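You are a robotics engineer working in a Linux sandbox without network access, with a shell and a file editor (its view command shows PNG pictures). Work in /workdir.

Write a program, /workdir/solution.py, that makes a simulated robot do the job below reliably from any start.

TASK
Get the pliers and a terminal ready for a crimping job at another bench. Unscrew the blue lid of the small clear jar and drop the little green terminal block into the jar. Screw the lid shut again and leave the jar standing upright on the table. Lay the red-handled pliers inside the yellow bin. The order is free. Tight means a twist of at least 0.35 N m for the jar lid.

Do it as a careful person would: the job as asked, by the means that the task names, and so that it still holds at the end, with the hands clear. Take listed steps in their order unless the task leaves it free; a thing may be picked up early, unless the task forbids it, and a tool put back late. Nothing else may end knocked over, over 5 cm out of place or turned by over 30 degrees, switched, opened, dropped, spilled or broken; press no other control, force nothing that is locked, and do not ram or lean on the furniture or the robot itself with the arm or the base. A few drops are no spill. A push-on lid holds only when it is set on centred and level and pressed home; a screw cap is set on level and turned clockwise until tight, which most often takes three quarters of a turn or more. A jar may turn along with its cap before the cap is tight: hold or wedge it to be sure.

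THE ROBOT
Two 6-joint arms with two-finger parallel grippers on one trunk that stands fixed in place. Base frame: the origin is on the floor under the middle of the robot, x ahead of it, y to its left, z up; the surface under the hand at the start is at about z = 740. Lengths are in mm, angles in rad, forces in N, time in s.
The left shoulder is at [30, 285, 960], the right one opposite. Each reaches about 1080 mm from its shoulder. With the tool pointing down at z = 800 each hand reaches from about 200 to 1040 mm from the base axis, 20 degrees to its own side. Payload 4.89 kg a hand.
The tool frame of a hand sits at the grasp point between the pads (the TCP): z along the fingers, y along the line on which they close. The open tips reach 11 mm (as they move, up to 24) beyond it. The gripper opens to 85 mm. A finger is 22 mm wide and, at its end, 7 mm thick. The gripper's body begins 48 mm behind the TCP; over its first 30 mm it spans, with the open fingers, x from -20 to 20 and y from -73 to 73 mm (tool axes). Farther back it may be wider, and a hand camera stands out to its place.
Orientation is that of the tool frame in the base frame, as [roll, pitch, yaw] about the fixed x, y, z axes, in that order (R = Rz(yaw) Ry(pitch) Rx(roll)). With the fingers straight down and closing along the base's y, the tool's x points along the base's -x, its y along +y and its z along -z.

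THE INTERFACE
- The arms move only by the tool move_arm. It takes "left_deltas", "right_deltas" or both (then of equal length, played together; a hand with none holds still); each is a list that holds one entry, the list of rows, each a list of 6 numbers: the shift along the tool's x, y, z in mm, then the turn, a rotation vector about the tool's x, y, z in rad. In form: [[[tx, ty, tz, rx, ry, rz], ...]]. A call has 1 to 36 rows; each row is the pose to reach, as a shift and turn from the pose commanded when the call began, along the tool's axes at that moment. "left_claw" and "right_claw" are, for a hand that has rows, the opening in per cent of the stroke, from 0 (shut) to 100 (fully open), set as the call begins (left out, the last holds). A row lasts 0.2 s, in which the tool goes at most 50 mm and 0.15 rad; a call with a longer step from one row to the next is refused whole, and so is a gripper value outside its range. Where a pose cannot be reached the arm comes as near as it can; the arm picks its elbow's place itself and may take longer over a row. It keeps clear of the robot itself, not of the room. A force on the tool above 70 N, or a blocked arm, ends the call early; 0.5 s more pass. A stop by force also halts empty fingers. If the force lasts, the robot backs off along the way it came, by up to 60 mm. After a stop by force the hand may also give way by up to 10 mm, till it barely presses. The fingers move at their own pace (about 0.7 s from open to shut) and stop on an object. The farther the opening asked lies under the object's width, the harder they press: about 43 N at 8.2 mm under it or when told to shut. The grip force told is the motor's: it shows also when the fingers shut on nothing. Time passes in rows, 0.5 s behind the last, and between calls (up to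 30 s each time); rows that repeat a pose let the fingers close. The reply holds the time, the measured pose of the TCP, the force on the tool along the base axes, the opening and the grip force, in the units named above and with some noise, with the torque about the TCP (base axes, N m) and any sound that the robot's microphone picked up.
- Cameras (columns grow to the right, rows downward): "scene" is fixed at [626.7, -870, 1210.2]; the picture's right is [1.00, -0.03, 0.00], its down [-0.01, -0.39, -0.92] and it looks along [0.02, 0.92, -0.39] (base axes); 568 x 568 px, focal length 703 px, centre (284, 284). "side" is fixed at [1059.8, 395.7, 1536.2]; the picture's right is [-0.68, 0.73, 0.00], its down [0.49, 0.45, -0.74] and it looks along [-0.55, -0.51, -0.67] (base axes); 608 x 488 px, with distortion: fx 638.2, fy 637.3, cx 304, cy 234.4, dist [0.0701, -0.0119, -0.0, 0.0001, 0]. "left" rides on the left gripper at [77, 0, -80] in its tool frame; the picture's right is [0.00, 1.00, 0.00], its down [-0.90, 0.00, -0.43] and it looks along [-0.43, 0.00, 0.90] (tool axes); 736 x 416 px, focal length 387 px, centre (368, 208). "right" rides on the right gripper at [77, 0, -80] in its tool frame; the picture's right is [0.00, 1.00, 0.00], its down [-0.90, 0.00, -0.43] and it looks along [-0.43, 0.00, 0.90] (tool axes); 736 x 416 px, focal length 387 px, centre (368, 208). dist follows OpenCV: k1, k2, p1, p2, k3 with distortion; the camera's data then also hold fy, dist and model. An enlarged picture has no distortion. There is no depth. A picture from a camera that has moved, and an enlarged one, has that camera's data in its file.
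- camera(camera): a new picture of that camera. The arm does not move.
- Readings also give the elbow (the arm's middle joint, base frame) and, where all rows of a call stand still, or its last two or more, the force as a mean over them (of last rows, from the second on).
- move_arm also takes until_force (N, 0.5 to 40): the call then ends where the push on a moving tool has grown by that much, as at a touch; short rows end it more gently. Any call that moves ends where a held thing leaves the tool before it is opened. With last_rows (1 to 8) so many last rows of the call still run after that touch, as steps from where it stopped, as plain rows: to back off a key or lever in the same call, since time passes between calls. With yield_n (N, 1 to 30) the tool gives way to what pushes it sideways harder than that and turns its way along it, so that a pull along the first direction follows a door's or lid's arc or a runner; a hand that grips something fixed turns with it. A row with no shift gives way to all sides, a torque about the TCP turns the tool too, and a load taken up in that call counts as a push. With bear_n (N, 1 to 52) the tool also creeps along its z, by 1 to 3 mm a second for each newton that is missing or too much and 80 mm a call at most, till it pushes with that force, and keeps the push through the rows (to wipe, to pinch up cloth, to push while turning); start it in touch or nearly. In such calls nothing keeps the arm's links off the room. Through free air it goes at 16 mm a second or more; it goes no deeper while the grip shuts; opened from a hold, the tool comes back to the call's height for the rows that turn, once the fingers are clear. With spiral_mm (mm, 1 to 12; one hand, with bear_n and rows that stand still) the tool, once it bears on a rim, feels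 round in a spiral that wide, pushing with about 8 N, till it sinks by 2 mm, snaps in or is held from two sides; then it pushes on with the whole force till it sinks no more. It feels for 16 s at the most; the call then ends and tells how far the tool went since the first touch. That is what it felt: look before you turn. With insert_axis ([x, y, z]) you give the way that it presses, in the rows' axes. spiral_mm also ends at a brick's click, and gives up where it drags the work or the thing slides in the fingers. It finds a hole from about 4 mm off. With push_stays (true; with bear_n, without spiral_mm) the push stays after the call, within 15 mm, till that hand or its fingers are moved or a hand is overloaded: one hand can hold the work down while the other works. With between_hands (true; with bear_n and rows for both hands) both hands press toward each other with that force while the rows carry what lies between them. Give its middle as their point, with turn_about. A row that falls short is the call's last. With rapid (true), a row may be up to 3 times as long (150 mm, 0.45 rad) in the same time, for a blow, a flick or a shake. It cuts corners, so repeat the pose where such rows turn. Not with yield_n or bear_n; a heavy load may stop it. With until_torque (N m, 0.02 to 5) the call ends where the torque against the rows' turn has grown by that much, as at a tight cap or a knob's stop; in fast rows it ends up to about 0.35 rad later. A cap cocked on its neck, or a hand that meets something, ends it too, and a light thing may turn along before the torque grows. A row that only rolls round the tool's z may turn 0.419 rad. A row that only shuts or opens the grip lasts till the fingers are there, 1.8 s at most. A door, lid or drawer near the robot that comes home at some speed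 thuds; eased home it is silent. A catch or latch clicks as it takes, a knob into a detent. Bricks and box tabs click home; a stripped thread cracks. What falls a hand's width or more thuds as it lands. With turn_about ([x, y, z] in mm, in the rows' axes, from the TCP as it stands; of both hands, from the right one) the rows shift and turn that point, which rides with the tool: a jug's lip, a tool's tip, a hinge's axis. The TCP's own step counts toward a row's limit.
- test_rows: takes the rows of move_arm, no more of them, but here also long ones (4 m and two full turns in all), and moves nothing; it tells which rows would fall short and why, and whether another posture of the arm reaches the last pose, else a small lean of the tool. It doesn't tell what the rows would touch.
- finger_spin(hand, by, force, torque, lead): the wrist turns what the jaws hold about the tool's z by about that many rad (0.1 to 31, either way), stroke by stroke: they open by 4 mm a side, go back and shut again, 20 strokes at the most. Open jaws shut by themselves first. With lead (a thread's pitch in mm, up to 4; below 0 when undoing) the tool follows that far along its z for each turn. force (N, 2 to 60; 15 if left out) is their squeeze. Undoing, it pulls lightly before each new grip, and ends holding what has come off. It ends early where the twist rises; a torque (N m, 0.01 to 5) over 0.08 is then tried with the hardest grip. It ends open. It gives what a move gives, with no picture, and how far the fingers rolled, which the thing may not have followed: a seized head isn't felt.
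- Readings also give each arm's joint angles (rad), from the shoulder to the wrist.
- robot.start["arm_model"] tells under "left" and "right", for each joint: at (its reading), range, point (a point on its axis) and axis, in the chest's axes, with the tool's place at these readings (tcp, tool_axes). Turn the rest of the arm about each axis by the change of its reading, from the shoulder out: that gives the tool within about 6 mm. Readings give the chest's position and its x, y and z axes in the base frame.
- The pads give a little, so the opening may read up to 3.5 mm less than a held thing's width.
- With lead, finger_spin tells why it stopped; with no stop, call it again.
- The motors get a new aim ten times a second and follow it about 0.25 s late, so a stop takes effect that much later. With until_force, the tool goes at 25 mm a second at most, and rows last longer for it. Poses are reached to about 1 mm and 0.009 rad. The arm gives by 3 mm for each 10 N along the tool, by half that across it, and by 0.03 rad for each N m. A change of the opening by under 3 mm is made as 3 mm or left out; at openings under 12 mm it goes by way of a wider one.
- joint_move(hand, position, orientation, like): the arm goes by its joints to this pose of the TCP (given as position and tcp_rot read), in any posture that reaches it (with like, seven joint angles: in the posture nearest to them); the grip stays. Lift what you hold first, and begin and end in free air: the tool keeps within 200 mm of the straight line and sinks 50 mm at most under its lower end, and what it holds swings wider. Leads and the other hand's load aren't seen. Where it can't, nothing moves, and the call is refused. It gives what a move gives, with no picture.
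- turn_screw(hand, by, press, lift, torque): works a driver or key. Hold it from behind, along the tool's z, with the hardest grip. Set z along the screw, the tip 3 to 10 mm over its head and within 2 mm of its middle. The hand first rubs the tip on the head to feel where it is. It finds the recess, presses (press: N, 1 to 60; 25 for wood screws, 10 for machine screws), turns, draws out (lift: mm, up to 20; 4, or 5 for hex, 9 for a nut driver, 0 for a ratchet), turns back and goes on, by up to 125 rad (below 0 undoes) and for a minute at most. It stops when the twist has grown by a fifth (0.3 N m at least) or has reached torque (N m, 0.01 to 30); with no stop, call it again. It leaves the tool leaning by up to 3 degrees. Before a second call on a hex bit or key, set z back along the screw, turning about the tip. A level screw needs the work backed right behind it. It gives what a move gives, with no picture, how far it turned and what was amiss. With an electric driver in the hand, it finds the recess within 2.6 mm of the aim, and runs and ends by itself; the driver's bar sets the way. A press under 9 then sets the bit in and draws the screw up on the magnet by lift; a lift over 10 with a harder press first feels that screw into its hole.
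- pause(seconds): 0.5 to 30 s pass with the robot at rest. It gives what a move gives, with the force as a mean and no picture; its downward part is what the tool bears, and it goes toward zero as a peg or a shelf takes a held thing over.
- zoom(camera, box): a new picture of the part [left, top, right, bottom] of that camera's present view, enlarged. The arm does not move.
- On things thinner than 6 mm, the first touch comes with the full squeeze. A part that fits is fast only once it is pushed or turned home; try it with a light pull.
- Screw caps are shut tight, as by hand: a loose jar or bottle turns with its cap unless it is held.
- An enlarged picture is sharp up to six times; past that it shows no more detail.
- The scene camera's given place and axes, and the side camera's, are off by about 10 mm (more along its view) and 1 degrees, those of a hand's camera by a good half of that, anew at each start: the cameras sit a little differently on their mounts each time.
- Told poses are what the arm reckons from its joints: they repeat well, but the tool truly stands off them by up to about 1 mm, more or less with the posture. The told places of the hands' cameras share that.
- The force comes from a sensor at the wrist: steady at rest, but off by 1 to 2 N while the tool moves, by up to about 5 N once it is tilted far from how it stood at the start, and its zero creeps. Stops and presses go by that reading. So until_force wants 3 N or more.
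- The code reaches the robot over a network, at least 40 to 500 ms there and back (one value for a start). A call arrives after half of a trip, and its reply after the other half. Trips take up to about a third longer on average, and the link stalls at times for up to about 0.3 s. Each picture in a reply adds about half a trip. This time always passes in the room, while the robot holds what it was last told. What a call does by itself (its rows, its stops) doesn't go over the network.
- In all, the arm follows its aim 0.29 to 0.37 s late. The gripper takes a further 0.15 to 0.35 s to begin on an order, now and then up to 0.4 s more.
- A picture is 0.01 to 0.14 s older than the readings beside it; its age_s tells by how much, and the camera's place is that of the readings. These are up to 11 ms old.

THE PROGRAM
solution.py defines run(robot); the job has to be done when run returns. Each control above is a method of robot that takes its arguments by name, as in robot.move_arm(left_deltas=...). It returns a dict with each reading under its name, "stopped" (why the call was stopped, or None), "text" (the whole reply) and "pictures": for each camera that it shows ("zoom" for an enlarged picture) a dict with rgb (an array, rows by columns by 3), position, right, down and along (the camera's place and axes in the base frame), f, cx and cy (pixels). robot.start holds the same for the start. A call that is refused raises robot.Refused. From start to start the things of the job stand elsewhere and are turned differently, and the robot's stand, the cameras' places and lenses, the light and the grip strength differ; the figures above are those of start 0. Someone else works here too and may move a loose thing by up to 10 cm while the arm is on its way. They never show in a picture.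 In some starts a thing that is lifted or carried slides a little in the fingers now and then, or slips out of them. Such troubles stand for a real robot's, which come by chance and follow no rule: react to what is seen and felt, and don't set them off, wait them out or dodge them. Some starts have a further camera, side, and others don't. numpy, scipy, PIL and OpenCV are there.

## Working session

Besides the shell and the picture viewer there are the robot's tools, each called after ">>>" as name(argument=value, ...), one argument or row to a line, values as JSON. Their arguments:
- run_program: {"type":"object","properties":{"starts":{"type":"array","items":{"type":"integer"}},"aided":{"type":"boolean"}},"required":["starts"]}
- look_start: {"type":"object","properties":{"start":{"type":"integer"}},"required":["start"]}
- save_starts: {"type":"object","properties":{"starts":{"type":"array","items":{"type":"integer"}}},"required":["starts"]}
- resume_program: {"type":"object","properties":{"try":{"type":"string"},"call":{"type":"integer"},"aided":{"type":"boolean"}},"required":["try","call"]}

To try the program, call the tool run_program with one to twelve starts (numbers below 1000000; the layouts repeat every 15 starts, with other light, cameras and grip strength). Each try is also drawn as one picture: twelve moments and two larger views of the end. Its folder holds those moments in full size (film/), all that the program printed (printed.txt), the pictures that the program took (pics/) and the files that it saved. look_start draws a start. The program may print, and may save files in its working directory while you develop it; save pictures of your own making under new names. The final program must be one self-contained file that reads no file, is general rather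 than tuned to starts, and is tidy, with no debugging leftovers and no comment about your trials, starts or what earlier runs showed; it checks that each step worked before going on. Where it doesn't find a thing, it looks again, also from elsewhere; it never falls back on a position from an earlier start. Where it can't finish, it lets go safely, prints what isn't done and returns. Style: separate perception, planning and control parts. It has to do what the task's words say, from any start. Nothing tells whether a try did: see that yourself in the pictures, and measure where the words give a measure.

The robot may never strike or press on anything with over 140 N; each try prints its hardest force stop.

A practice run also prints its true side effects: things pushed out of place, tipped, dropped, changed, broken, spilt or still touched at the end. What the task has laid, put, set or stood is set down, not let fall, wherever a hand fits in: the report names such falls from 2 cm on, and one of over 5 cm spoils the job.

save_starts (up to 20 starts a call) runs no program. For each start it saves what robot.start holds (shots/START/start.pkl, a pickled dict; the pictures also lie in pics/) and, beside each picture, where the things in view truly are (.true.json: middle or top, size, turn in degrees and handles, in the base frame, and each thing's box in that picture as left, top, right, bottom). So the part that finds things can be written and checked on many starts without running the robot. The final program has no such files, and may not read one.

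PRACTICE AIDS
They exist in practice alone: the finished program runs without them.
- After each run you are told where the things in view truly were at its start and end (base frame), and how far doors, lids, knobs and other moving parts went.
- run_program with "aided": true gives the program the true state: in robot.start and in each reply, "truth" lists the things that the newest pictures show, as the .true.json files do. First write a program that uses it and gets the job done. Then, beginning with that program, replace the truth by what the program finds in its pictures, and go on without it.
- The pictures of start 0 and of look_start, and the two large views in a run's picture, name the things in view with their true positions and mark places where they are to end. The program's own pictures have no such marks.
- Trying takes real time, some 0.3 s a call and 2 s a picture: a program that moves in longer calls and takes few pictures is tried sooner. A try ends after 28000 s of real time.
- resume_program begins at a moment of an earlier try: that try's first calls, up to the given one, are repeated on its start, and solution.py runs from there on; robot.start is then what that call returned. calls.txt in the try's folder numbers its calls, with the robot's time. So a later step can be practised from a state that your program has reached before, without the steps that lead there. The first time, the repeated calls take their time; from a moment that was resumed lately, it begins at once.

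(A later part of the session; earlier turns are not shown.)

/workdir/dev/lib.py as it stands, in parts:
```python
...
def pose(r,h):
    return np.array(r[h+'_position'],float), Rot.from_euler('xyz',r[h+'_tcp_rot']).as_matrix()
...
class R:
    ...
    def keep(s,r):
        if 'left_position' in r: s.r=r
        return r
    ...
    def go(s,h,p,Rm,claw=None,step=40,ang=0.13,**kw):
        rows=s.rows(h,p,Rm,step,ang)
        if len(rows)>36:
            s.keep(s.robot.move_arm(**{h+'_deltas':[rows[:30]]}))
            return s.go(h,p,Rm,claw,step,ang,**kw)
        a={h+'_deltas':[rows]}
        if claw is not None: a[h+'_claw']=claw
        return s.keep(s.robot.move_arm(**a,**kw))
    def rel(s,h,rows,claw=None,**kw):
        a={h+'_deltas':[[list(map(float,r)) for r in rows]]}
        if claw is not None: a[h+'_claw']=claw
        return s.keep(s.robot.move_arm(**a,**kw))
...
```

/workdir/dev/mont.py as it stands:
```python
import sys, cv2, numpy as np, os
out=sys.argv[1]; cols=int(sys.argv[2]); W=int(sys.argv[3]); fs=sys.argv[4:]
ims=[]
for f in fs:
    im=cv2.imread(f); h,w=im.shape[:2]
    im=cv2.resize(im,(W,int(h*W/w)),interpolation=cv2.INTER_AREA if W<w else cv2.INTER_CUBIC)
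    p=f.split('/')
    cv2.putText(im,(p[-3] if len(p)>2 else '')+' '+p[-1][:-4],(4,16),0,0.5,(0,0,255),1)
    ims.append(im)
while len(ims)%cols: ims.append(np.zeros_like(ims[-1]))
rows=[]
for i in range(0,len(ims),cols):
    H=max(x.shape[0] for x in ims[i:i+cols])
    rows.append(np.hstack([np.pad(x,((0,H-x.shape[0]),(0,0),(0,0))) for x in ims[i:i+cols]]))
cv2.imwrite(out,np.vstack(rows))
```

View /workdir/dev/a.png

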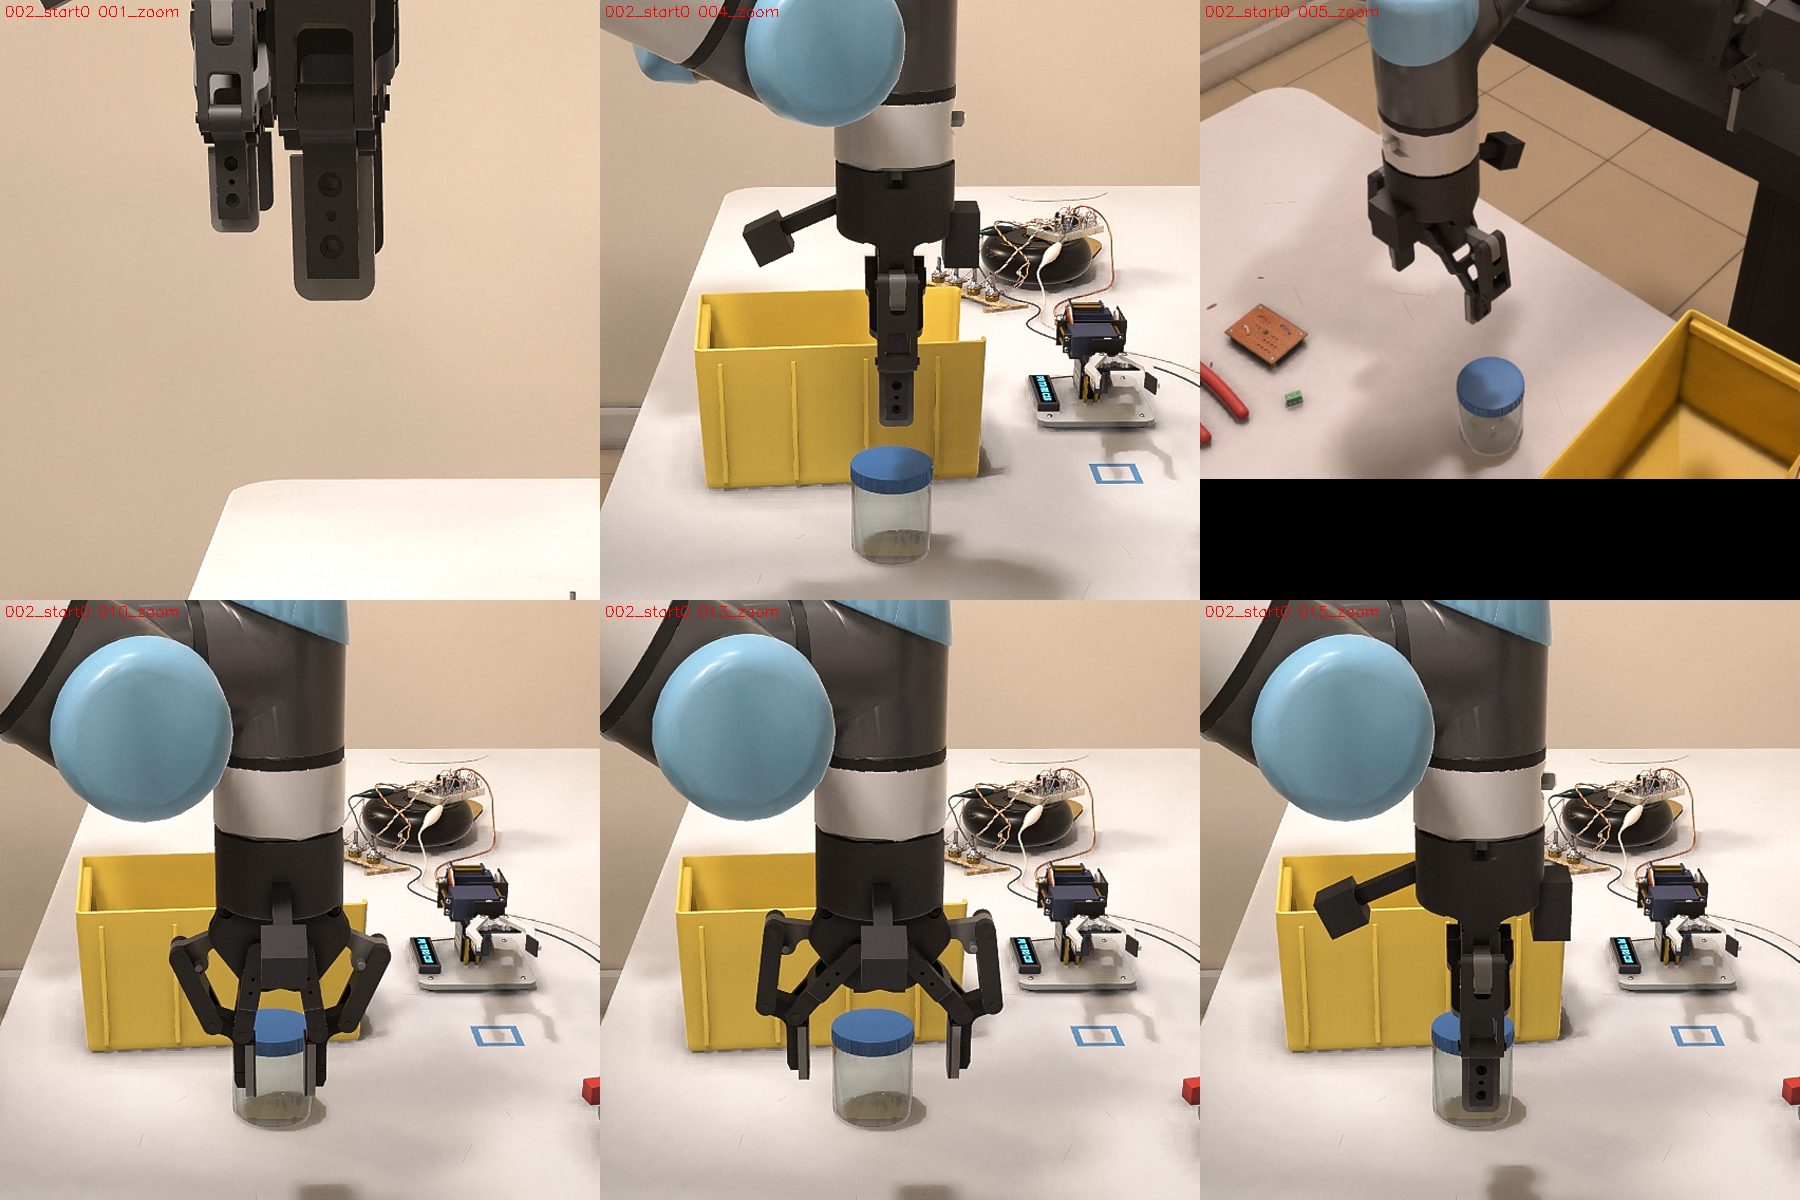

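View /workdir/dev/b.png

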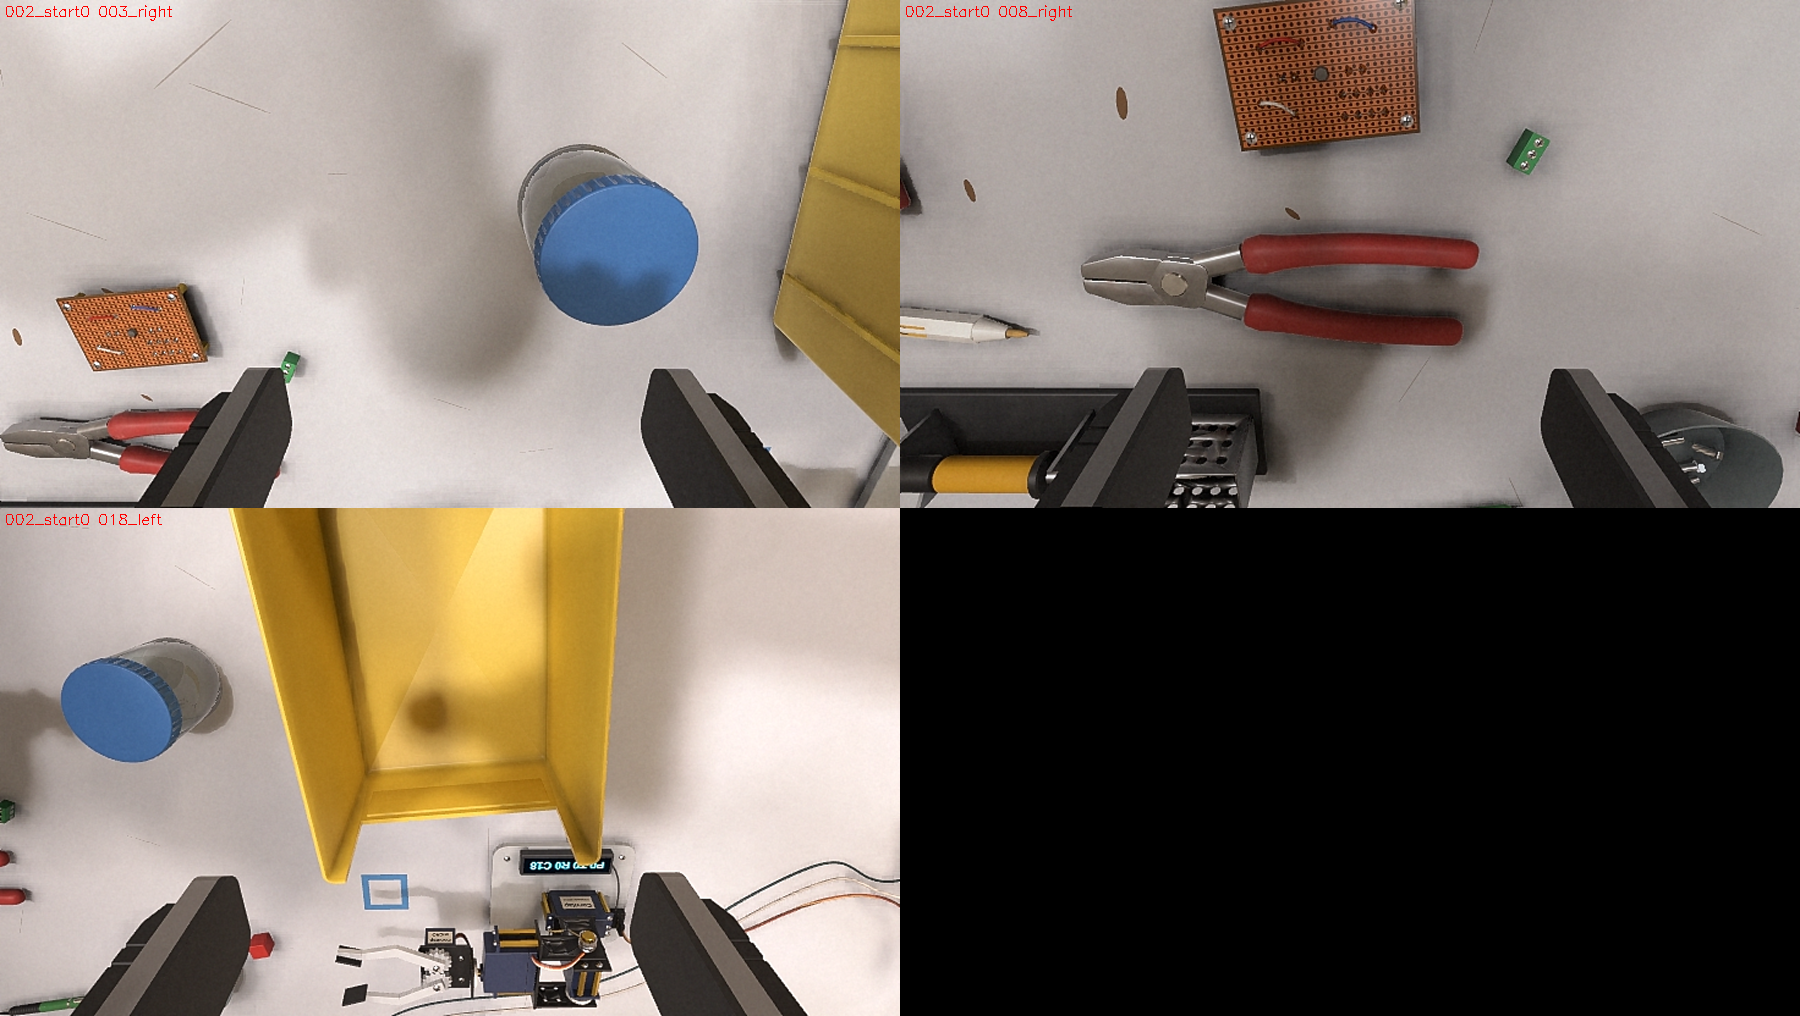

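```bash
cd /workdir; cat > dev/rect.py <<'E'
import json, cv2, numpy as np
def load(f):
    c=json.load(open(f[:-4]+'.json')); c['rgb']=cv2.imread(f)
    for k in ('position','right','down','along'): c[k]=np.array(c[k])
    return c
def proj(c,P):
    d=P-c['position']; z=d@c['along']
    return np.stack([c['cx']+c['f']*(d@c['right'])/z, c['cy']+c['f']*(d@c['down'])/z],-1)
def rect(c,o,u,v,ur,vr,s=3,grid=10,gam=1.0):
    U,V=np.meshgrid(np.arange(ur[0],ur[1],1/s),np.arange(vr[0],vr[1],1/s))
    P=np.array(o)+U[...,None]*np.array(u)+V[...,None]*np.array(v)
    q=proj(c,P).astype(np.float32)-0.5
    im=cv2.remap(c['rgb'],q[...,0],q[...,1],cv2.INTER_CUBIC)
    im=(255*(im/255.)**gam).astype(np.uint8)
    ov=im.copy()
    for a in range(int(np.ceil(ur[0]/grid))*grid,ur[1],grid):
        cv2.line(ov,(int((a-ur[0])*s),0),(int((a-ur[0])*s),9999),(0,0,255) if a%50==0 else (255,255,0),1)
    for a in range(int(np.ceil(vr[0]/grid))*grid,vr[1],grid):
        cv2.line(ov,(0,int((a-vr[0])*s)),(9999,int((a-vr[0])*s)),(0,0,255) if a%50==0 else (255,255,0),1)
    im=cv2.addWeighted(im,0.7,ov,0.3,0)
    for a in range(int(np.ceil(ur[0]/50))*50,ur[1],50): cv2.putText(im,str(a),(int((a-ur[0])*s),12),0,0.45,(0,0,255),1)
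    for a in range(int(np.ceil(vr[0]/50))*50,vr[1],50): cv2.putText(im,str(a),(0,int((a-vr[0])*s)),0,0.45,(0,0,255),1)
    return im
E
python3 - <<'E'
import sys; sys.path.insert(0,'/workdir/dev')
from rect import *
P='/workdir/runs/002_start0/pics/'
ims=[rect(load(P+n+'_zoom.png'),[650,-150,860],[1,0,0],[0,0,-1],(-120,100),(-230,40),gam=0.6) for n in ('015','013','010')]
cv2.imwrite('/workdir/dev/a.png',np.hstack(ims))
E
```

```text
(no output)
```

View /workdir/dev/a.png

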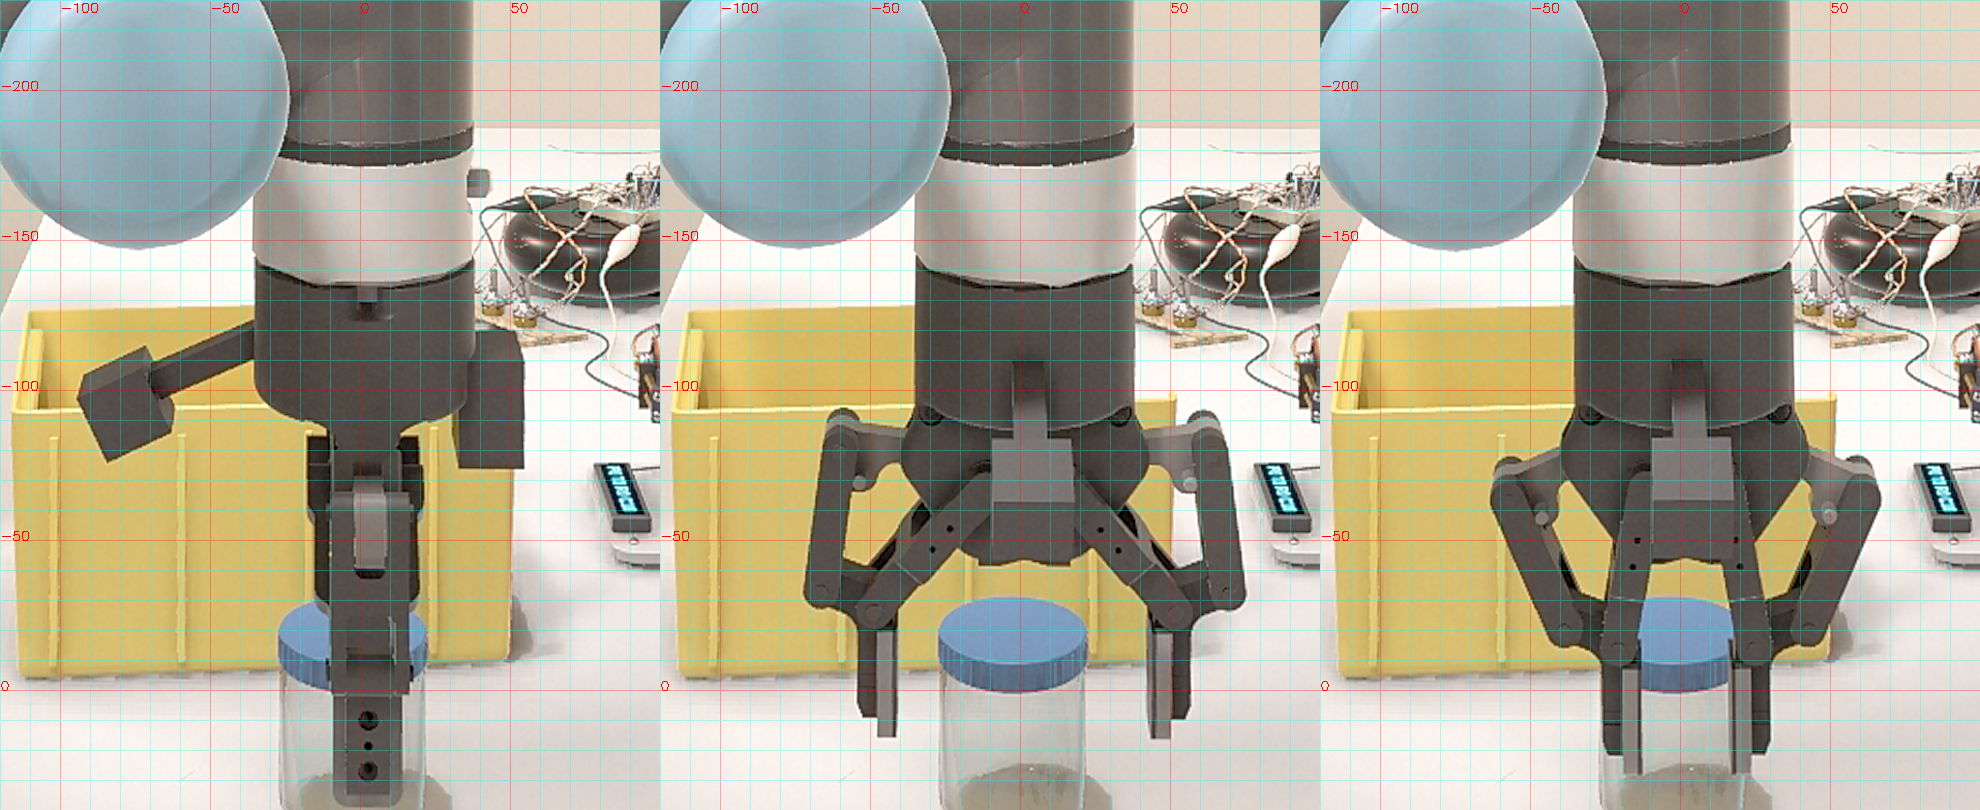

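```bash
cd /workdir; cat >> dev/lib.py <<'E'
def frame(head,pitch=90.):
    h,t=np.radians(head),np.radians(pitch)
    z=np.array([np.cos(t)*np.cos(h),np.cos(t)*np.sin(h),-np.sin(t)])
    x=np.array([np.sin(t)*np.cos(h),np.sin(t)*np.sin(h),np.cos(t)])
    return np.c_[x,np.cross(z,x),z]
def brief(tag,r,hs=('left','right')):
    s=f"{tag} t={r.get('time_s')} stop={r.get('stopped')}"
    for h in hs:
        s+=f"\n    {h[0]} p={r[h+'_position']} rot={r[h+'_tcp_rot']} F={r[h+'_contact_force']} T={r[h+'_wrist_torque']} gap={r[h+'_finger_gap']} gf={r[h+'_gripper_force']} q={r[h+'_joint angles']}"
    known=('time_s','left_','right_','chest','right joints','left joints')
    ex=[l for l in r['text'].split('\n') if not l.startswith(known)]
    if ex: s+='\n    EXTRA '+' | '.join(ex)
    for t in r.get('truth',[]):
        if t['name'] in ('parts jar','jar lid'): s+=f"\n    {t['name']} {t['centre']} yaw={t.get('yaw')} tilt={t.get('tilt')} {t.get('foot_top_z')} "+str({k:v for k,v in t.items() if k not in('name','centre','yaw','tilt','foot_top_z','size','box')})
    print(s)
E
cat > solution.py <<'E'
import sys, os
sys.path.insert(0,'/workdir/dev')
import numpy as np, pickle
from lib import *
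def run(robot):
    b=R(robot)
    J=np.array([650,0,0.]); H=100; t=18
    u=np.array([np.cos(np.radians(H)),np.sin(np.radians(H)),0]); Z=np.array([0,0,1.])
    brief('a',b.go('right',J-100*u+950*Z,frame(H)),['right'])
    brief('b',b.go('right',J-100*u+850*Z,frame(H,t)),['right'])
    robot.camera(camera='right')
    brief('c',b.go('right',J-70*u+790*Z,frame(H,t)),['right'])
    robot.camera(camera='right')
    brief('d',b.go('right',J-7*u+779*Z,frame(H,t),step=15),['right'])
    brief('e',b.rel('right',[[0]*6]*5,claw=0),['right'])
    robot.camera(camera='right')
    robot.zoom(camera='side',box=[130,200,430,440])
    brief('f',b.go('left',J+1000*Z,frame(H)),['left'])
    robot.camera(camera='left')
    print(robot.test_rows(left_deltas=[[[0,0,5*i+100,0,0,0] for i in range(20)]])['text'])
    brief('g',b.go('left',J+860*Z,frame(H)),['left'])
    robot.camera(camera='left')
    for dz in (30,35,38,42):
      for s in (1,-1):
        print(dz,s,robot.test_rows(left_deltas=[[[0,0,dz,0,0,0]]+[[0,0,dz,0,0,s*np.radians(5*i)] for i in range(1,30)]])['text'])
    brief('h',b.go('left',J+822*Z,frame(H),step=8,until_force=5))
    robot.zoom(camera='side',box=[170,200,410,400])
    robot.zoom(camera='scene',box=[170,180,400,410])
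    robot.camera(camera='right')
    robot.camera(camera='left')
E
```

```text
(no output)
```

>>> run_program(
  starts=[0],
  aided=true,
)

```text
start 0: the program ran to its end; ended at 29 s after 27 calls; force stops 0; side effects: parts jar is still touched; picture: runs/003_start0/film.png
truly, at the start (base frame, mm): parts jar middle [650.0, 0.0, 775.0], turned -90.0 degrees; terminal block middle [755.0, -163.0, 745.0], turned 156.0 degrees; pliers middle [807.0, -266.0, 748.0], turned -94.0 degrees; parts bin middle [607.0, 185.0, 802.0], turned 95.0 degrees; jar lid middle [650.0, 0.0, 807.0], turned -90.0 degrees; claw finger middle [825.0, 146.0, 828.0], turned to 17.5 degrees (shut 0.0, open 35.0); stripboard middle [725.0, -245.0, 748.0], turned -84.0 degrees; claw boom middle [836.0, 238.0, 826.0], turned to -0.0 degrees (shut -25.0, open 50.0); claw wrist middle [839.0, 185.0, 815.0], turned to 0.0 degrees (shut -75.0, open 75.0); claw thumb middle [865.0, 146.0, 828.0], turned to 17.5 degrees (shut 0.0, open 35.0); claw turntable middle [841.0, 285.0, 815.0], turned to -0.0 degrees (shut -75.0, open 75.0)
truly, at the end (base frame, mm): parts jar middle [650.0, 0.0, 775.0], turned -90.0 degrees; terminal block middle [755.0, -163.0, 745.0], turned 156.0 degrees; pliers middle [807.0, -266.0, 748.0], turned -94.0 degrees; parts bin middle [607.0, 185.0, 802.0], turned 95.0 degrees; jar lid middle [650.0, 0.0, 807.0], turned -90.0 degrees; claw finger middle [825.0, 146.0, 828.0], turned to 17.5 degrees (shut 0.0, open 35.0); stripboard middle [725.0, -245.0, 748.0], turned -84.0 degrees; test cube middle [900.0, 15.0, 748.0], turned -78.0 degrees; claw thumb middle [865.0, 146.0, 828.0], turned to 17.5 degrees (shut 0.0, open 35.0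); claw wrist middle [839.0, 185.0, 815.0], turned to 0.0 degrees (shut -75.0, open 75.0); small bolt middle [911.0, -65.0, 747.0], turned -82.0 degrees; small bolt middle [917.0, -43.0, 747.0], turned 70.0 degrees; small bolt middle [931.0, -49.0, 747.0], turned 110.0 degrees; screw dish middle [930.0, -60.0, 753.0], turned -90.0 degrees; small bolt middle [943.0, -47.0, 747.0], turned -66.0 degrees; small bolt middle [939.0, -76.0, 747.0], turned 15.0 degrees
truly, parts that move: claw finger turns from 0 (shut) to 35 (open) degrees: 17.5 at the start, 17.5 to 17.5 on the way, 17.5 at the end; claw boom turns from -25 (shut) to 50 (open) degrees: -0 at the start, -0 to -0 on the way, -0 at the end; claw wrist turns from -75 (shut) to 75 (open) degrees: 0 at the start, 0 to 0 on the way, 0 at the end; claw thumb turns from 0 (shut) to 35 (open) degrees: 17.5 at the start, 17.5 to 17.5 on the way, 17.5 at the end; claw turntable turns from -75 (shut) to 75 (open) degrees: -0 at the start, -0 to -0 on the way, -0 at the end
 0.929, 0.0, 1.653, 2.297, 0.33, 1.276]
    parts jar [650.0, 0.0, 775.0] yaw=-90.0 tilt=0 [740.0, 810.0] {}
    jar lid [650.0, 0.0, 807.0] yaw=-90.0 tilt=0 [801.0, 813.0] {}
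e t=13.5 stop=None
    r p=[651.5, -7.0, 779.2] rot=[-3.14, -1.255, 1.745] F=[-1.2, -1.1, 0.6] T=[-0.05, -0.03, -0.16] gap=58.8 gf=42.4 q=[0.082, 0.93, 0.0, 1.653, 2.306, 0.33, 1.279]
    parts jar [650.0, 0.0, 775.0] yaw=-90.0 tilt=0 [740.0, 810.0] {}
    jar lid [650.0, 0.0, 807.0] yaw=-90.0 tilt=0 [801.0, 813.0] {}
f t=17.9 stop=None
    l p=[650.4, -0.2, 999.9] rot=[-3.138, 0.002, 1.749] F=[0.3, 0.3, 0.0] T=[-0.04, 0.05, 0.02] gap=85.3 gf=0.1 q=[0.431, 0.565, 0.0, 1.201, 1.765, 1.567, -0.962]
    parts jar [650.0, 0.0, 775.0] yaw=-90.0 tilt=0 [740.0, 810.0] {}
    jar lid [650.0, 0.0, 807.0] yaw=-90.0 tilt=0 [801.0, 813.0] {}
every row is in reach
g t=20.6 stop=None
    l p=[650.2, 0.9, 860.4] rot=[3.136, -0.005, 1.74] F=[0.5, -0.1, 0.2] T=[0.01, 0.08, 0.0] gap=85.3 gf=0.1 q=[0.435, 0.681, 0.0, 1.389, 2.072, 1.578, -0.967]
    parts jar [650.0, 0.0, 775.0] yaw=-90.0 tilt=0 [740.0, 810.0] {}
    jar lid [650.0, 0.0, 807.0] yaw=-90.0 tilt=0 [801.0, 813.0] {}
30 1 left hand would fall short: row 26, 27, 28, 29, 30 (row 26: joint 6 at its end (1 is at the shoulder); short by 1.0 mm and 0.087 rad; another posture of the arm reaches the last pose)
30 -1 every row is in reach
35 1 left hand would fall short: row 26, 27, 28, 29, 30 (row 26: joint 6 at its end (1 is at the shoulder); short by 1.0 mm and 0.087 rad; another posture of the arm reaches the last pose)
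35 -1 every row is in reach
38 1 left hand would fall short: row 26, 27, 28, 29, 30 (row 26: joint 6 at its end (1 is at the shoulder); short by 1.0 mm and 0.087 rad; another posture of the arm reaches the last pose)
38 -1 every row is in reach
42 1 left hand would fall short: row 26, 27, 28, 29, 30 (row 26: joint 6 at its end (1 is at the shoulder); short by 1.0 mm and 0.087 rad; another posture of the arm reaches the last pose)
42 -1 every row is in reach
h t=26.6 stop=None
    l p=[649.7, -0.3, 821.8] rot=[3.138, 0.004, 1.749] F=[0.2, 0.0, 0.1] T=[0.01, 0.03, -0.01] gap=85.3 gf=0.1 q=[0.433, 0.726, 0.0, 1.424, 2.155, 1.569, -0.96]
    r p=[651.5, -7.0, 779.2] rot=[-3.14, -1.255, 1.745] F=[-1.3, -0.9, 0.7] T=[-0.09, -0.03, -0.17] gap=58.8 gf=42.1 q=[0.082, 0.93, 0.0, 1.653, 2.306, 0.33, 1.279]
    parts jar [650.0, 0.0, 775.0] yaw=-90.0 tilt=0 [740.0, 810.0] {}
    jar lid [650.0, 0.0, 807.0] yaw=-90.0 tilt=0 [801.0, 813.0] {}
```

```bash
cd /workdir; head -22 runs/003_start0/printed.txt | grep -v jar; P=runs/003_start0/pics; ls $P/*.png; python3 dev/mont.py dev/a.png 3 640 $(ls $P/*.png | grep -v 000_)
```

```text
a t=3.2 stop=None
    r p=[667.4, -98.3, 950.5] rot=[-3.14, -0.002, 1.747] F=[-0.1, 0.0, -0.1] T=[0.0, -0.03, -0.01] gap=85.3 gf=0.0 q=[0.29, 0.511, 0.0, 1.421, 1.929, 1.569, 1.684]
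b t=6.2 stop=None
    r p=[668.3, -98.6, 849.6] rot=[3.123, -1.253, 1.759] F=[-1.7, -0.6, 0.8] T=[-0.13, -0.09, -0.17] gap=85.3 gf=0.0 q=[-0.061, 0.754, 0.0, 1.641, 1.791, 0.389, 0.923]
c t=8.2 stop=None
    r p=[661.5, -69.2, 790.2] rot=[-3.126, -1.257, 1.731] F=[-1.4, -0.8, 0.7] T=[-0.11, -0.07, -0.16] gap=85.3 gf=0.0 q=[-0.016, 0.871, 0.0, 1.648, 1.986, 0.367, 1.014]
d t=10.8 stop=None
    r p=[651.2, -7.4, 779.1] rot=[-3.126, -1.255, 1.731] F=[-1.4, -1.1, 0.5] T=[-0.03, -0.06, -0.16] gap=85.3 gf=0.0 q=[0.082, 0.929, 0.0, 1.653, 2.297, 0.33, 1.276]
e t=13.5 stop=None
    r p=[651.5, -7.0, 779.2] rot=[-3.14, -1.255, 1.745] F=[-1.2, -1.1, 0.6] T=[-0.05, -0.03, -0.16] gap=58.8 gf=42.4 q=[0.082, 0.93, 0.0, 1.653, 2.306, 0.33, 1.279]
f t=17.9 stop=None
    l p=[650.4, -0.2, 999.9] rot=[-3.138, 0.002, 1.749] F=[0.3, 0.3, 0.0] T=[-0.04, 0.05, 0.02] gap=85.3 gf=0.1 q=[0.431, 0.565, 0.0, 1.201, 1.765, 1.567, -0.962]
runs/003_start0/pics/000_left.png
runs/003_start0/pics/000_right.png
runs/003_start0/pics/000_scene.png
runs/003_start0/pics/000_side.png
runs/003_start0/pics/004_right.png
runs/003_start0/pics/006_right.png
runs/003_start0/pics/010_right.png
runs/003_start0/pics/011_zoom.png
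runs/003_start0/pics/013_left.png
runs/003_start0/pics/017_left.png
runs/003_start0/pics/028_zoom.png
runs/003_start0/pics/029_zoom.png
runs/003_start0/pics/030_right.png
runs/003_start0/pics/031_left.png
```

View /workdir/dev/a.png

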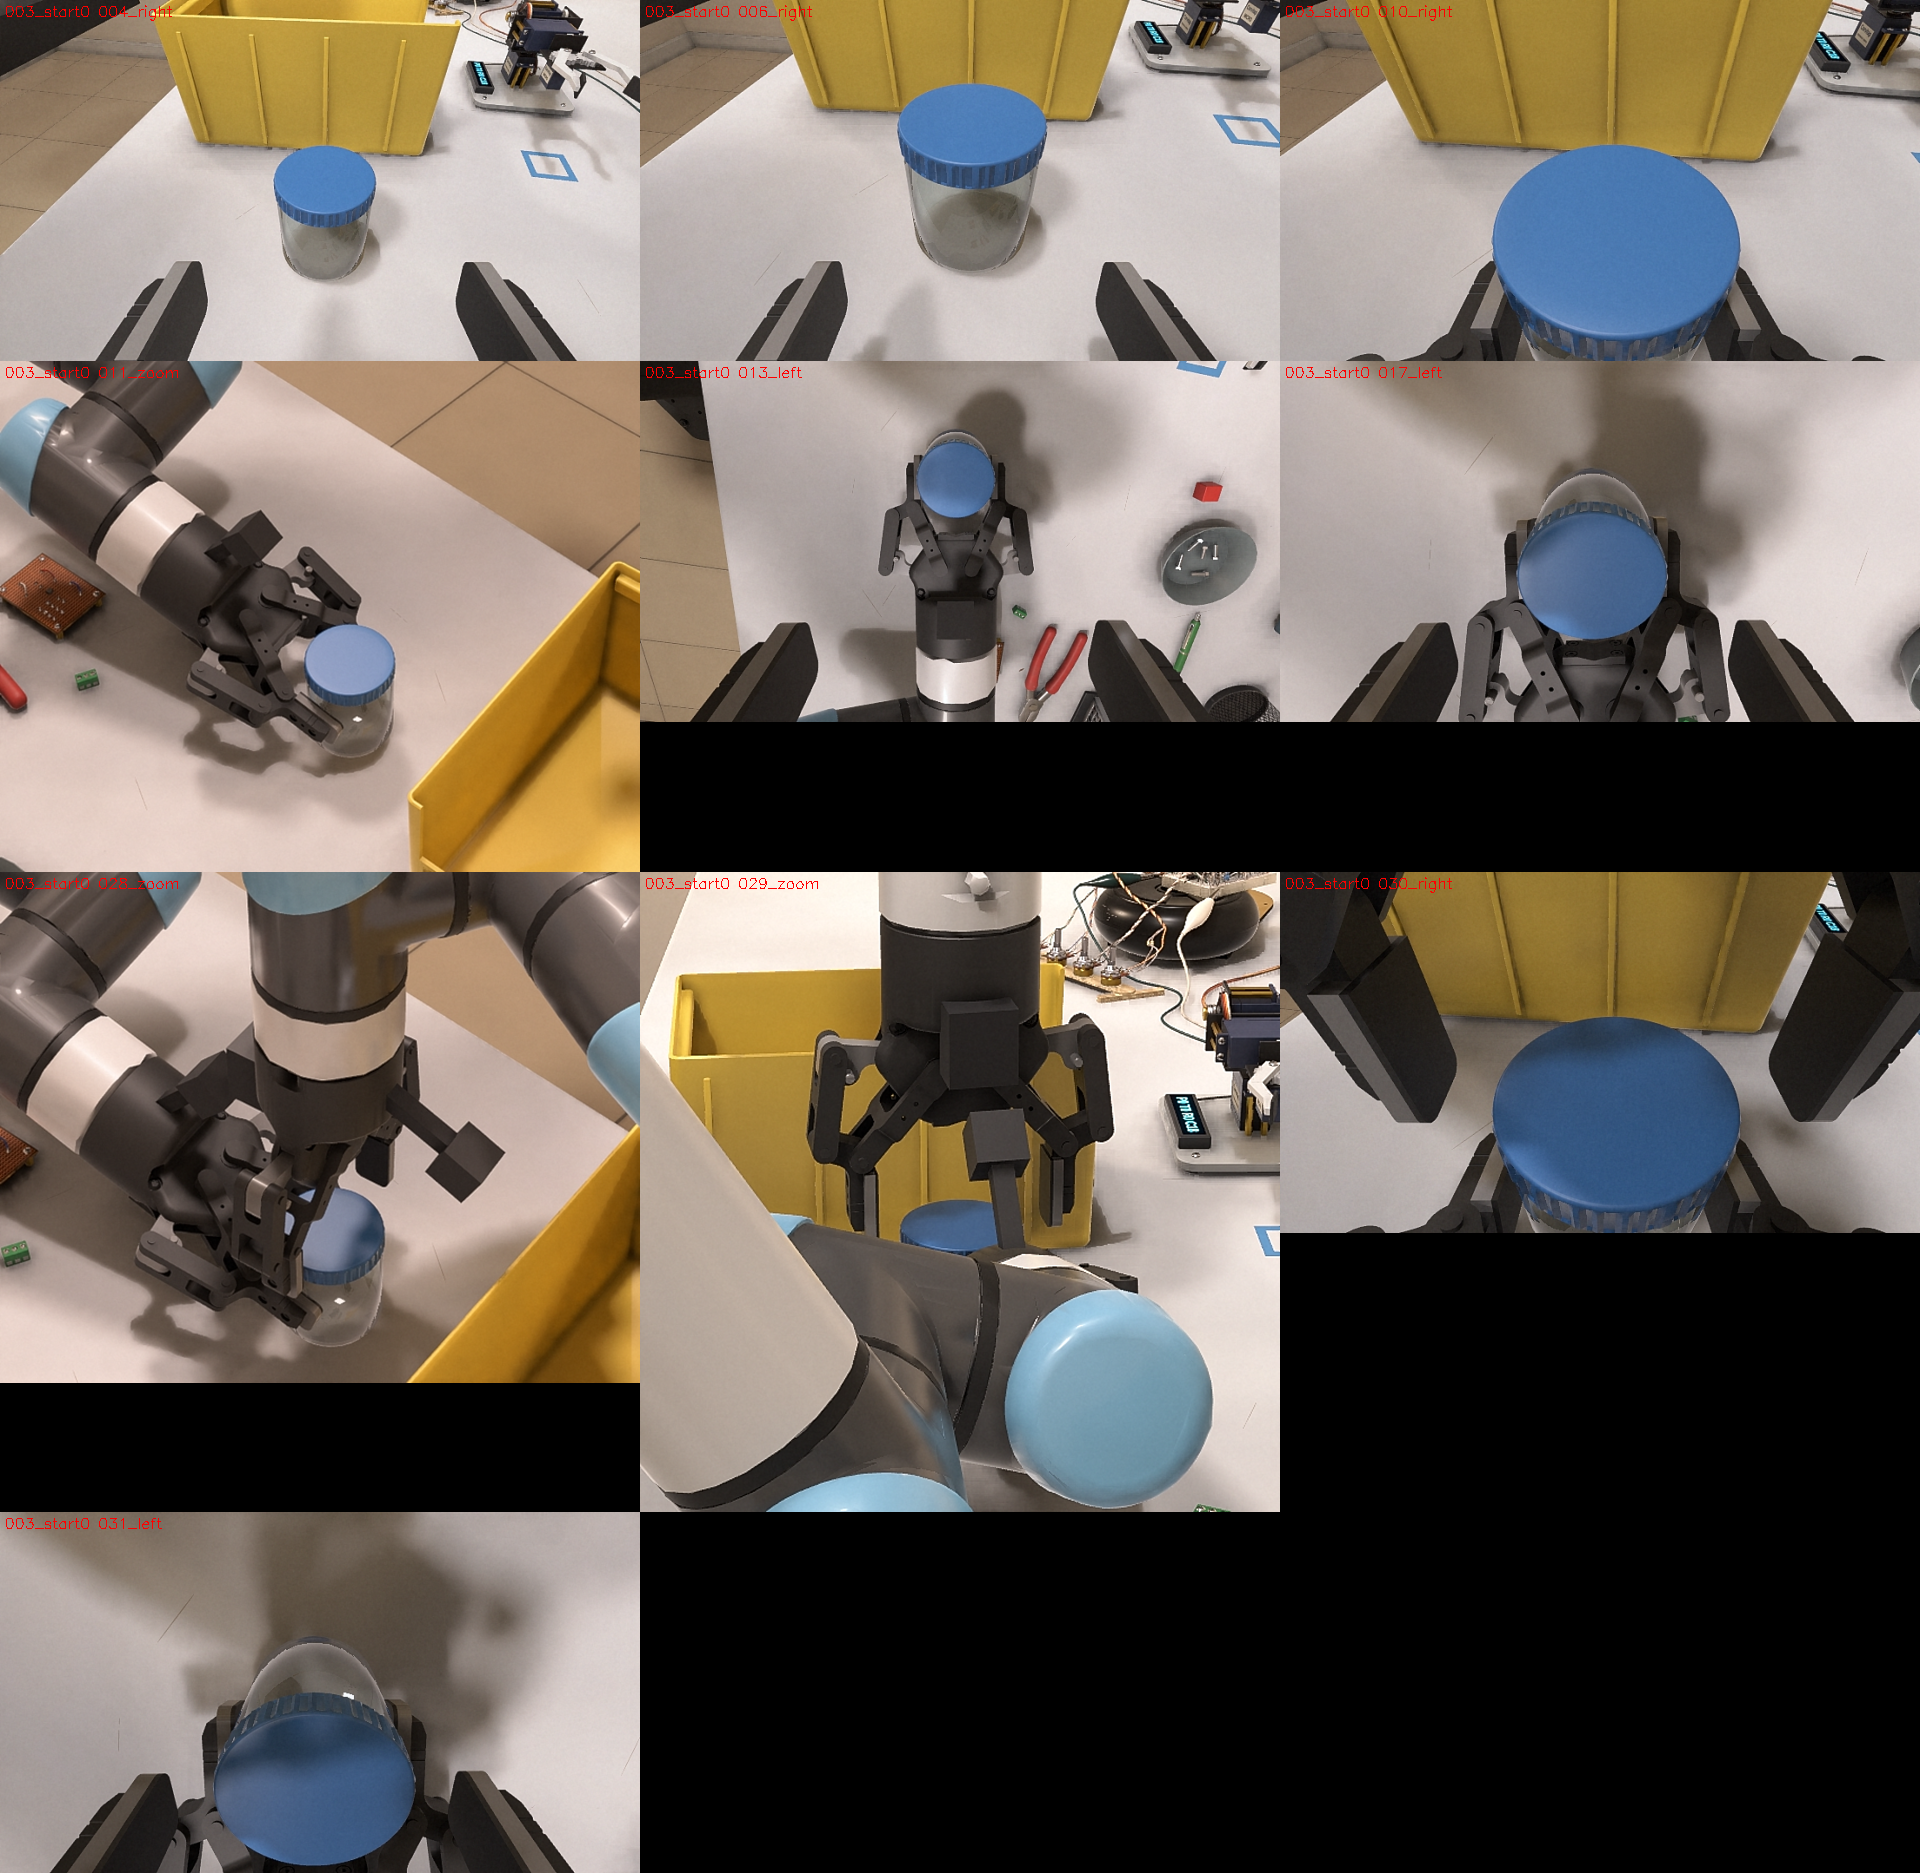

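```bash
cd /workdir; cat >> dev/lib.py <<'E'
def one(tag,r,h='left'):
    p,Rm=pose(r,h); head=np.degrees(np.arctan2(Rm[1,0],Rm[0,0]))
    s=f"{tag} t={r.get('time_s')} p={r[h+'_position']} hd={head:.1f} F={r[h+'_contact_force']} T={r[h+'_wrist_torque']} gap={r[h+'_finger_gap']} gf={r[h+'_gripper_force']}"
    o='right' if h=='left' else 'left'
    s+=f" | oF={r[o+'_contact_force']} oTz={r[o+'_wrist_torque'][2]}"
    for t in r.get('truth',[]):
        if t['name'] in ('parts jar','jar lid'): s+=f" | {t['name'][-3:]} {t['centre']} y={t.get('yaw')} ti={t.get('tilt')}"
    known=('time_s','left_','right_','chest','right joints','left joints')
    ex=[l for l in r['text'].split('\n') if not l.startswith(known)]
    if ex or r.get('stopped'): s+=f"\n    EXTRA {r.get('stopped')} "+' | '.join(ex)
    print(s)
E
cat > solution.py <<'E'
import sys, os
sys.path.insert(0,'/workdir/dev')
import numpy as np, pickle
from lib import *
def run(robot):
    b=R(robot); b.keep(robot.pause(seconds=0.5))
    J=np.array([650,0,0.]); H=100; Z=np.array([0,0,1.])
    z=822
    for k in range(7):
        one('back',b.go('left',J+z*Z,frame(H-40),ang=0.2 if k else 0.1))
        one('shut',b.rel('left',[[0]*6]*3,claw=0))
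        if k==0: robot.camera(camera='right')
        if k==0:
            for i in range(8):
                one(' turn',b.rel('left',[[0,0,0,0,0,-np.radians(2.5*j)] for j in (1,2,3,4,4,4)]))
        else:
            one(' turn',b.rel('left',[[0,0,0,0,0,-np.radians(8*j)] for j in range(1,11)]))
        robot.camera(camera='right')
        r=b.rel('left',[[0,0,-1,0,0,0]]+[[0,0,-2,0,0,0]]*3); one(' pull',r)
        if r['left_contact_force'][2]>-2.0:
            print('free?'); break
        one(' down',b.rel('left',[[0,0,2,0,0,0]]*2))
        one('open',b.rel('left',[[0]*6],claw=88))
    one('up',b.rel('left',[[0,0,-3*i,0,0,0] for i in range(1,10)],until_force=6))
    robot.camera(camera='right'); robot.camera(camera='left')
    robot.zoom(camera='side',box=[170,200,410,400])
E
```

```text
(no output)
```

>>> resume_program(
  try="003_start0",
  call=27,
  aided=true,
)

```text
start 0: the program ran to its end; ended at 60 s after 18 calls; force stops 0; side effects: parts jar is still touched; parts jar/cap is still touched; picture: runs/004_start0/film.png
truly, at the start (base frame, mm): parts jar middle [650.0, 0.0, 775.0], turned -90.0 degrees; terminal block middle [755.0, -163.0, 745.0], turned 156.0 degrees; pliers middle [807.0, -266.0, 748.0], turned -94.0 degrees; parts bin middle [607.0, 185.0, 802.0], turned 95.0 degrees; jar lid middle [650.0, 0.0, 807.0], turned -90.0 degrees; claw finger middle [825.0, 146.0, 828.0], turned to 17.5 degrees (shut 0.0, open 35.0); stripboard middle [725.0, -245.0, 748.0], turned -84.0 degrees; claw boom middle [836.0, 238.0, 826.0], turned to -0.0 degrees (shut -25.0, open 50.0); claw wrist middle [839.0, 185.0, 815.0], turned to 0.0 degrees (shut -75.0, open 75.0); claw thumb middle [865.0, 146.0, 828.0], turned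 to 17.5 degrees (shut 0.0, open 35.0); claw turntable middle [841.0, 285.0, 815.0], turned to -0.0 degrees (shut -75.0, open 75.0)
truly, at the end (base frame, mm): parts jar middle [650.0, 0.0, 777.0], turned -90.0 degrees; terminal block middle [755.0, -163.0, 745.0], turned 156.0 degrees; pliers middle [807.0, -266.0, 748.0], turned -94.0 degrees; parts bin middle [607.0, 185.0, 802.0], turned 95.0 degrees; jar lid middle [650.0, 0.0, 810.0], turned -10.0 degrees; claw finger middle [825.0, 146.0, 828.0], turned to 17.5 degrees (shut 0.0, open 35.0); stripboard middle [725.0, -245.0, 748.0], turned -84.0 degrees; test cube middle [900.0, 15.0, 748.0], turned -78.0 degrees; claw thumb middle [865.0, 146.0, 828.0], turned to 17.5 degrees (shut 0.0, open 35.0); claw wrist middle [839.0, 185.0, 815.0], turned to 0.0 degrees (shut -75.0, open 75.0); small bolt middle [911.0, -65.0, 747.0], turned -82.0 degrees; small bolt middle [917.0, -43.0, 747.0], turned 70.0 degrees; small bolt middle [931.0, -49.0, 747.0], turned 110.0 degrees; screw dish middle [930.0, -60.0, 753.0], turned -90.0 degrees; small bolt middle [943.0, -47.0, 747.0], turned -66.0 degrees; small bolt middle [939.0, -76.0, 747.0], turned 15.0 degrees
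truly, parts that move: claw finger turns from 0 (shut) to 35 (open) degrees: 17.5 at the start, 17.5 to 17.5 on the way, 17.5 at the end; claw boom turns from -25 (shut) to 50 (open) degrees: -0 at the start, -0 to -0 on the way, -0 at the end; claw wrist turns from -75 (shut) to 75 (open) degrees: 0 at the start, 0 to 0 on the way, 0 at the end; claw thumb turns from 0 (shut) to 35 (open) degrees: 17.5 at the start, 17.5 to 17.5 on the way, 17.5 at the end; claw turntable turns from -75 (shut) to 75 (open) degrees: -0 at the start, -0 to -0 on the way, -0 at the end
d [650.0, 0.0, 807.0] y=-90.0 ti=0
 turn t=38.5 p=[650.1, 0.3, 822.0] hd=68.9 F=[-2.2, 0.9, 0.7] T=[0.0, 0.04, -0.59] gap=60.3 gf=42.4 | oF=[1.2, -2.1, 0.3] oTz=0.46 | jar [650.0, 1.0, 775.0] y=-89.0 ti=0 | lid [650.0, 1.0, 807.0] y=-81.0 ti=0
 turn t=40.8 p=[649.9, 0.1, 822.1] hd=79.2 F=[0.5, 0.5, 0.1] T=[-0.05, 0.07, -0.32] gap=60.3 gf=42.4 | oF=[-1.2, -1.3, 0.7] oTz=0.2 | jar [650.0, 0.0, 775.0] y=-90.0 ti=0 | lid [650.0, 0.0, 807.0] y=-71.0 ti=0
 turn t=43.0 p=[650.1, 0.0, 822.2] hd=89.7 F=[0.3, -0.7, 0.3] T=[0.02, -0.03, -0.06] gap=60.3 gf=42.0 | oF=[-1.9, -0.4, 0.9] oTz=-0.07 | jar [650.0, 0.0, 775.0] y=-90.0 ti=0 | lid [650.0, 0.0, 808.0] y=-60.0 ti=0
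 turn t=45.2 p=[650.0, -0.3, 822.4] hd=99.8 F=[0.4, -0.2, -0.2] T=[0.0, 0.03, -0.07] gap=60.3 gf=42.7 | oF=[-1.7, -0.9, 0.9] oTz=-0.09 | jar [650.0, 0.0, 775.0] y=-90.0 ti=0 | lid [650.0, 0.0, 808.0] y=-50.0 ti=0
 turn t=47.5 p=[650.0, -0.3, 822.4] hd=109.9 F=[0.1, 0.1, 2.6] T=[0.01, 0.05, -0.07] gap=60.3 gf=42.5 | oF=[-1.3, -1.0, 0.5] oTz=-0.08 | jar [650.0, 0.0, 775.0] y=-90.0 ti=0 | lid [650.0, 0.0, 808.0] y=-40.0 ti=0
 turn t=49.8 p=[650.1, -0.3, 822.5] hd=119.8 F=[-0.5, -0.1, 2.4] T=[0.04, -0.01, -0.07] gap=60.3 gf=42.5 | oF=[-1.0, -1.0, 0.4] oTz=-0.06 | jar [650.0, 0.0, 775.0] y=-90.0 ti=0 | lid [650.0, 0.0, 808.0] y=-30.0 ti=0
 turn t=52.0 p=[650.1, -0.3, 822.6] hd=129.8 F=[-0.6, 0.2, 2.7] T=[0.01, -0.02, -0.07] gap=60.3 gf=42.7 | oF=[-1.0, -1.1, 0.3] oTz=-0.05 | jar [650.0, 0.0, 775.0] y=-90.0 ti=0 | lid [650.0, 0.0, 808.0] y=-20.0 ti=0
 turn t=54.3 p=[650.3, -0.3, 822.7] hd=139.8 F=[0.1, 0.5, 2.3] T=[-0.04, -0.2, -0.07] gap=60.3 gf=42.6 | oF=[-0.8, -1.1, 0.4] oTz=-0.05 | jar [650.0, 0.0, 775.0] y=-90.0 ti=0 | lid [650.0, 0.0, 808.0] y=-10.0 ti=0
 pull t=56.7 p=[650.4, -0.1, 823.2] hd=139.8 F=[0.8, 0.0, -1.7] T=[-0.01, 0.03, -0.01] gap=60.3 gf=42.5 | oF=[-2.1, -0.8, 1.5] oTz=-0.16 | jar [650.0, 0.0, 775.0] y=-90.0 ti=0 | lid [650.0, 0.0, 808.0] y=-10.0 ti=0
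free?
up t=58.2 p=[650.4, 0.1, 825.1] hd=139.8 F=[0.2, 0.6, -1.7] T=[0.0, -0.01, -0.01] gap=60.3 gf=42.1 | oF=[-1.1, -1.0, 1.6] oTz=-0.1 | jar [650.0, 0.0, 777.0] y=-90.0 ti=0 | lid [650.0, 0.0, 810.0] y=-10.0 ti=0
    EXTRA stopped in row 3 (left hand): the force on the tool changed by as much as was asked; the commanded pose now lies on the row's line, as far along as the tool got stopped in row 3 (left hand): the force on the tool changed by as much as was asked; the commanded pose now lies on the row's line, as far along as the tool got
```

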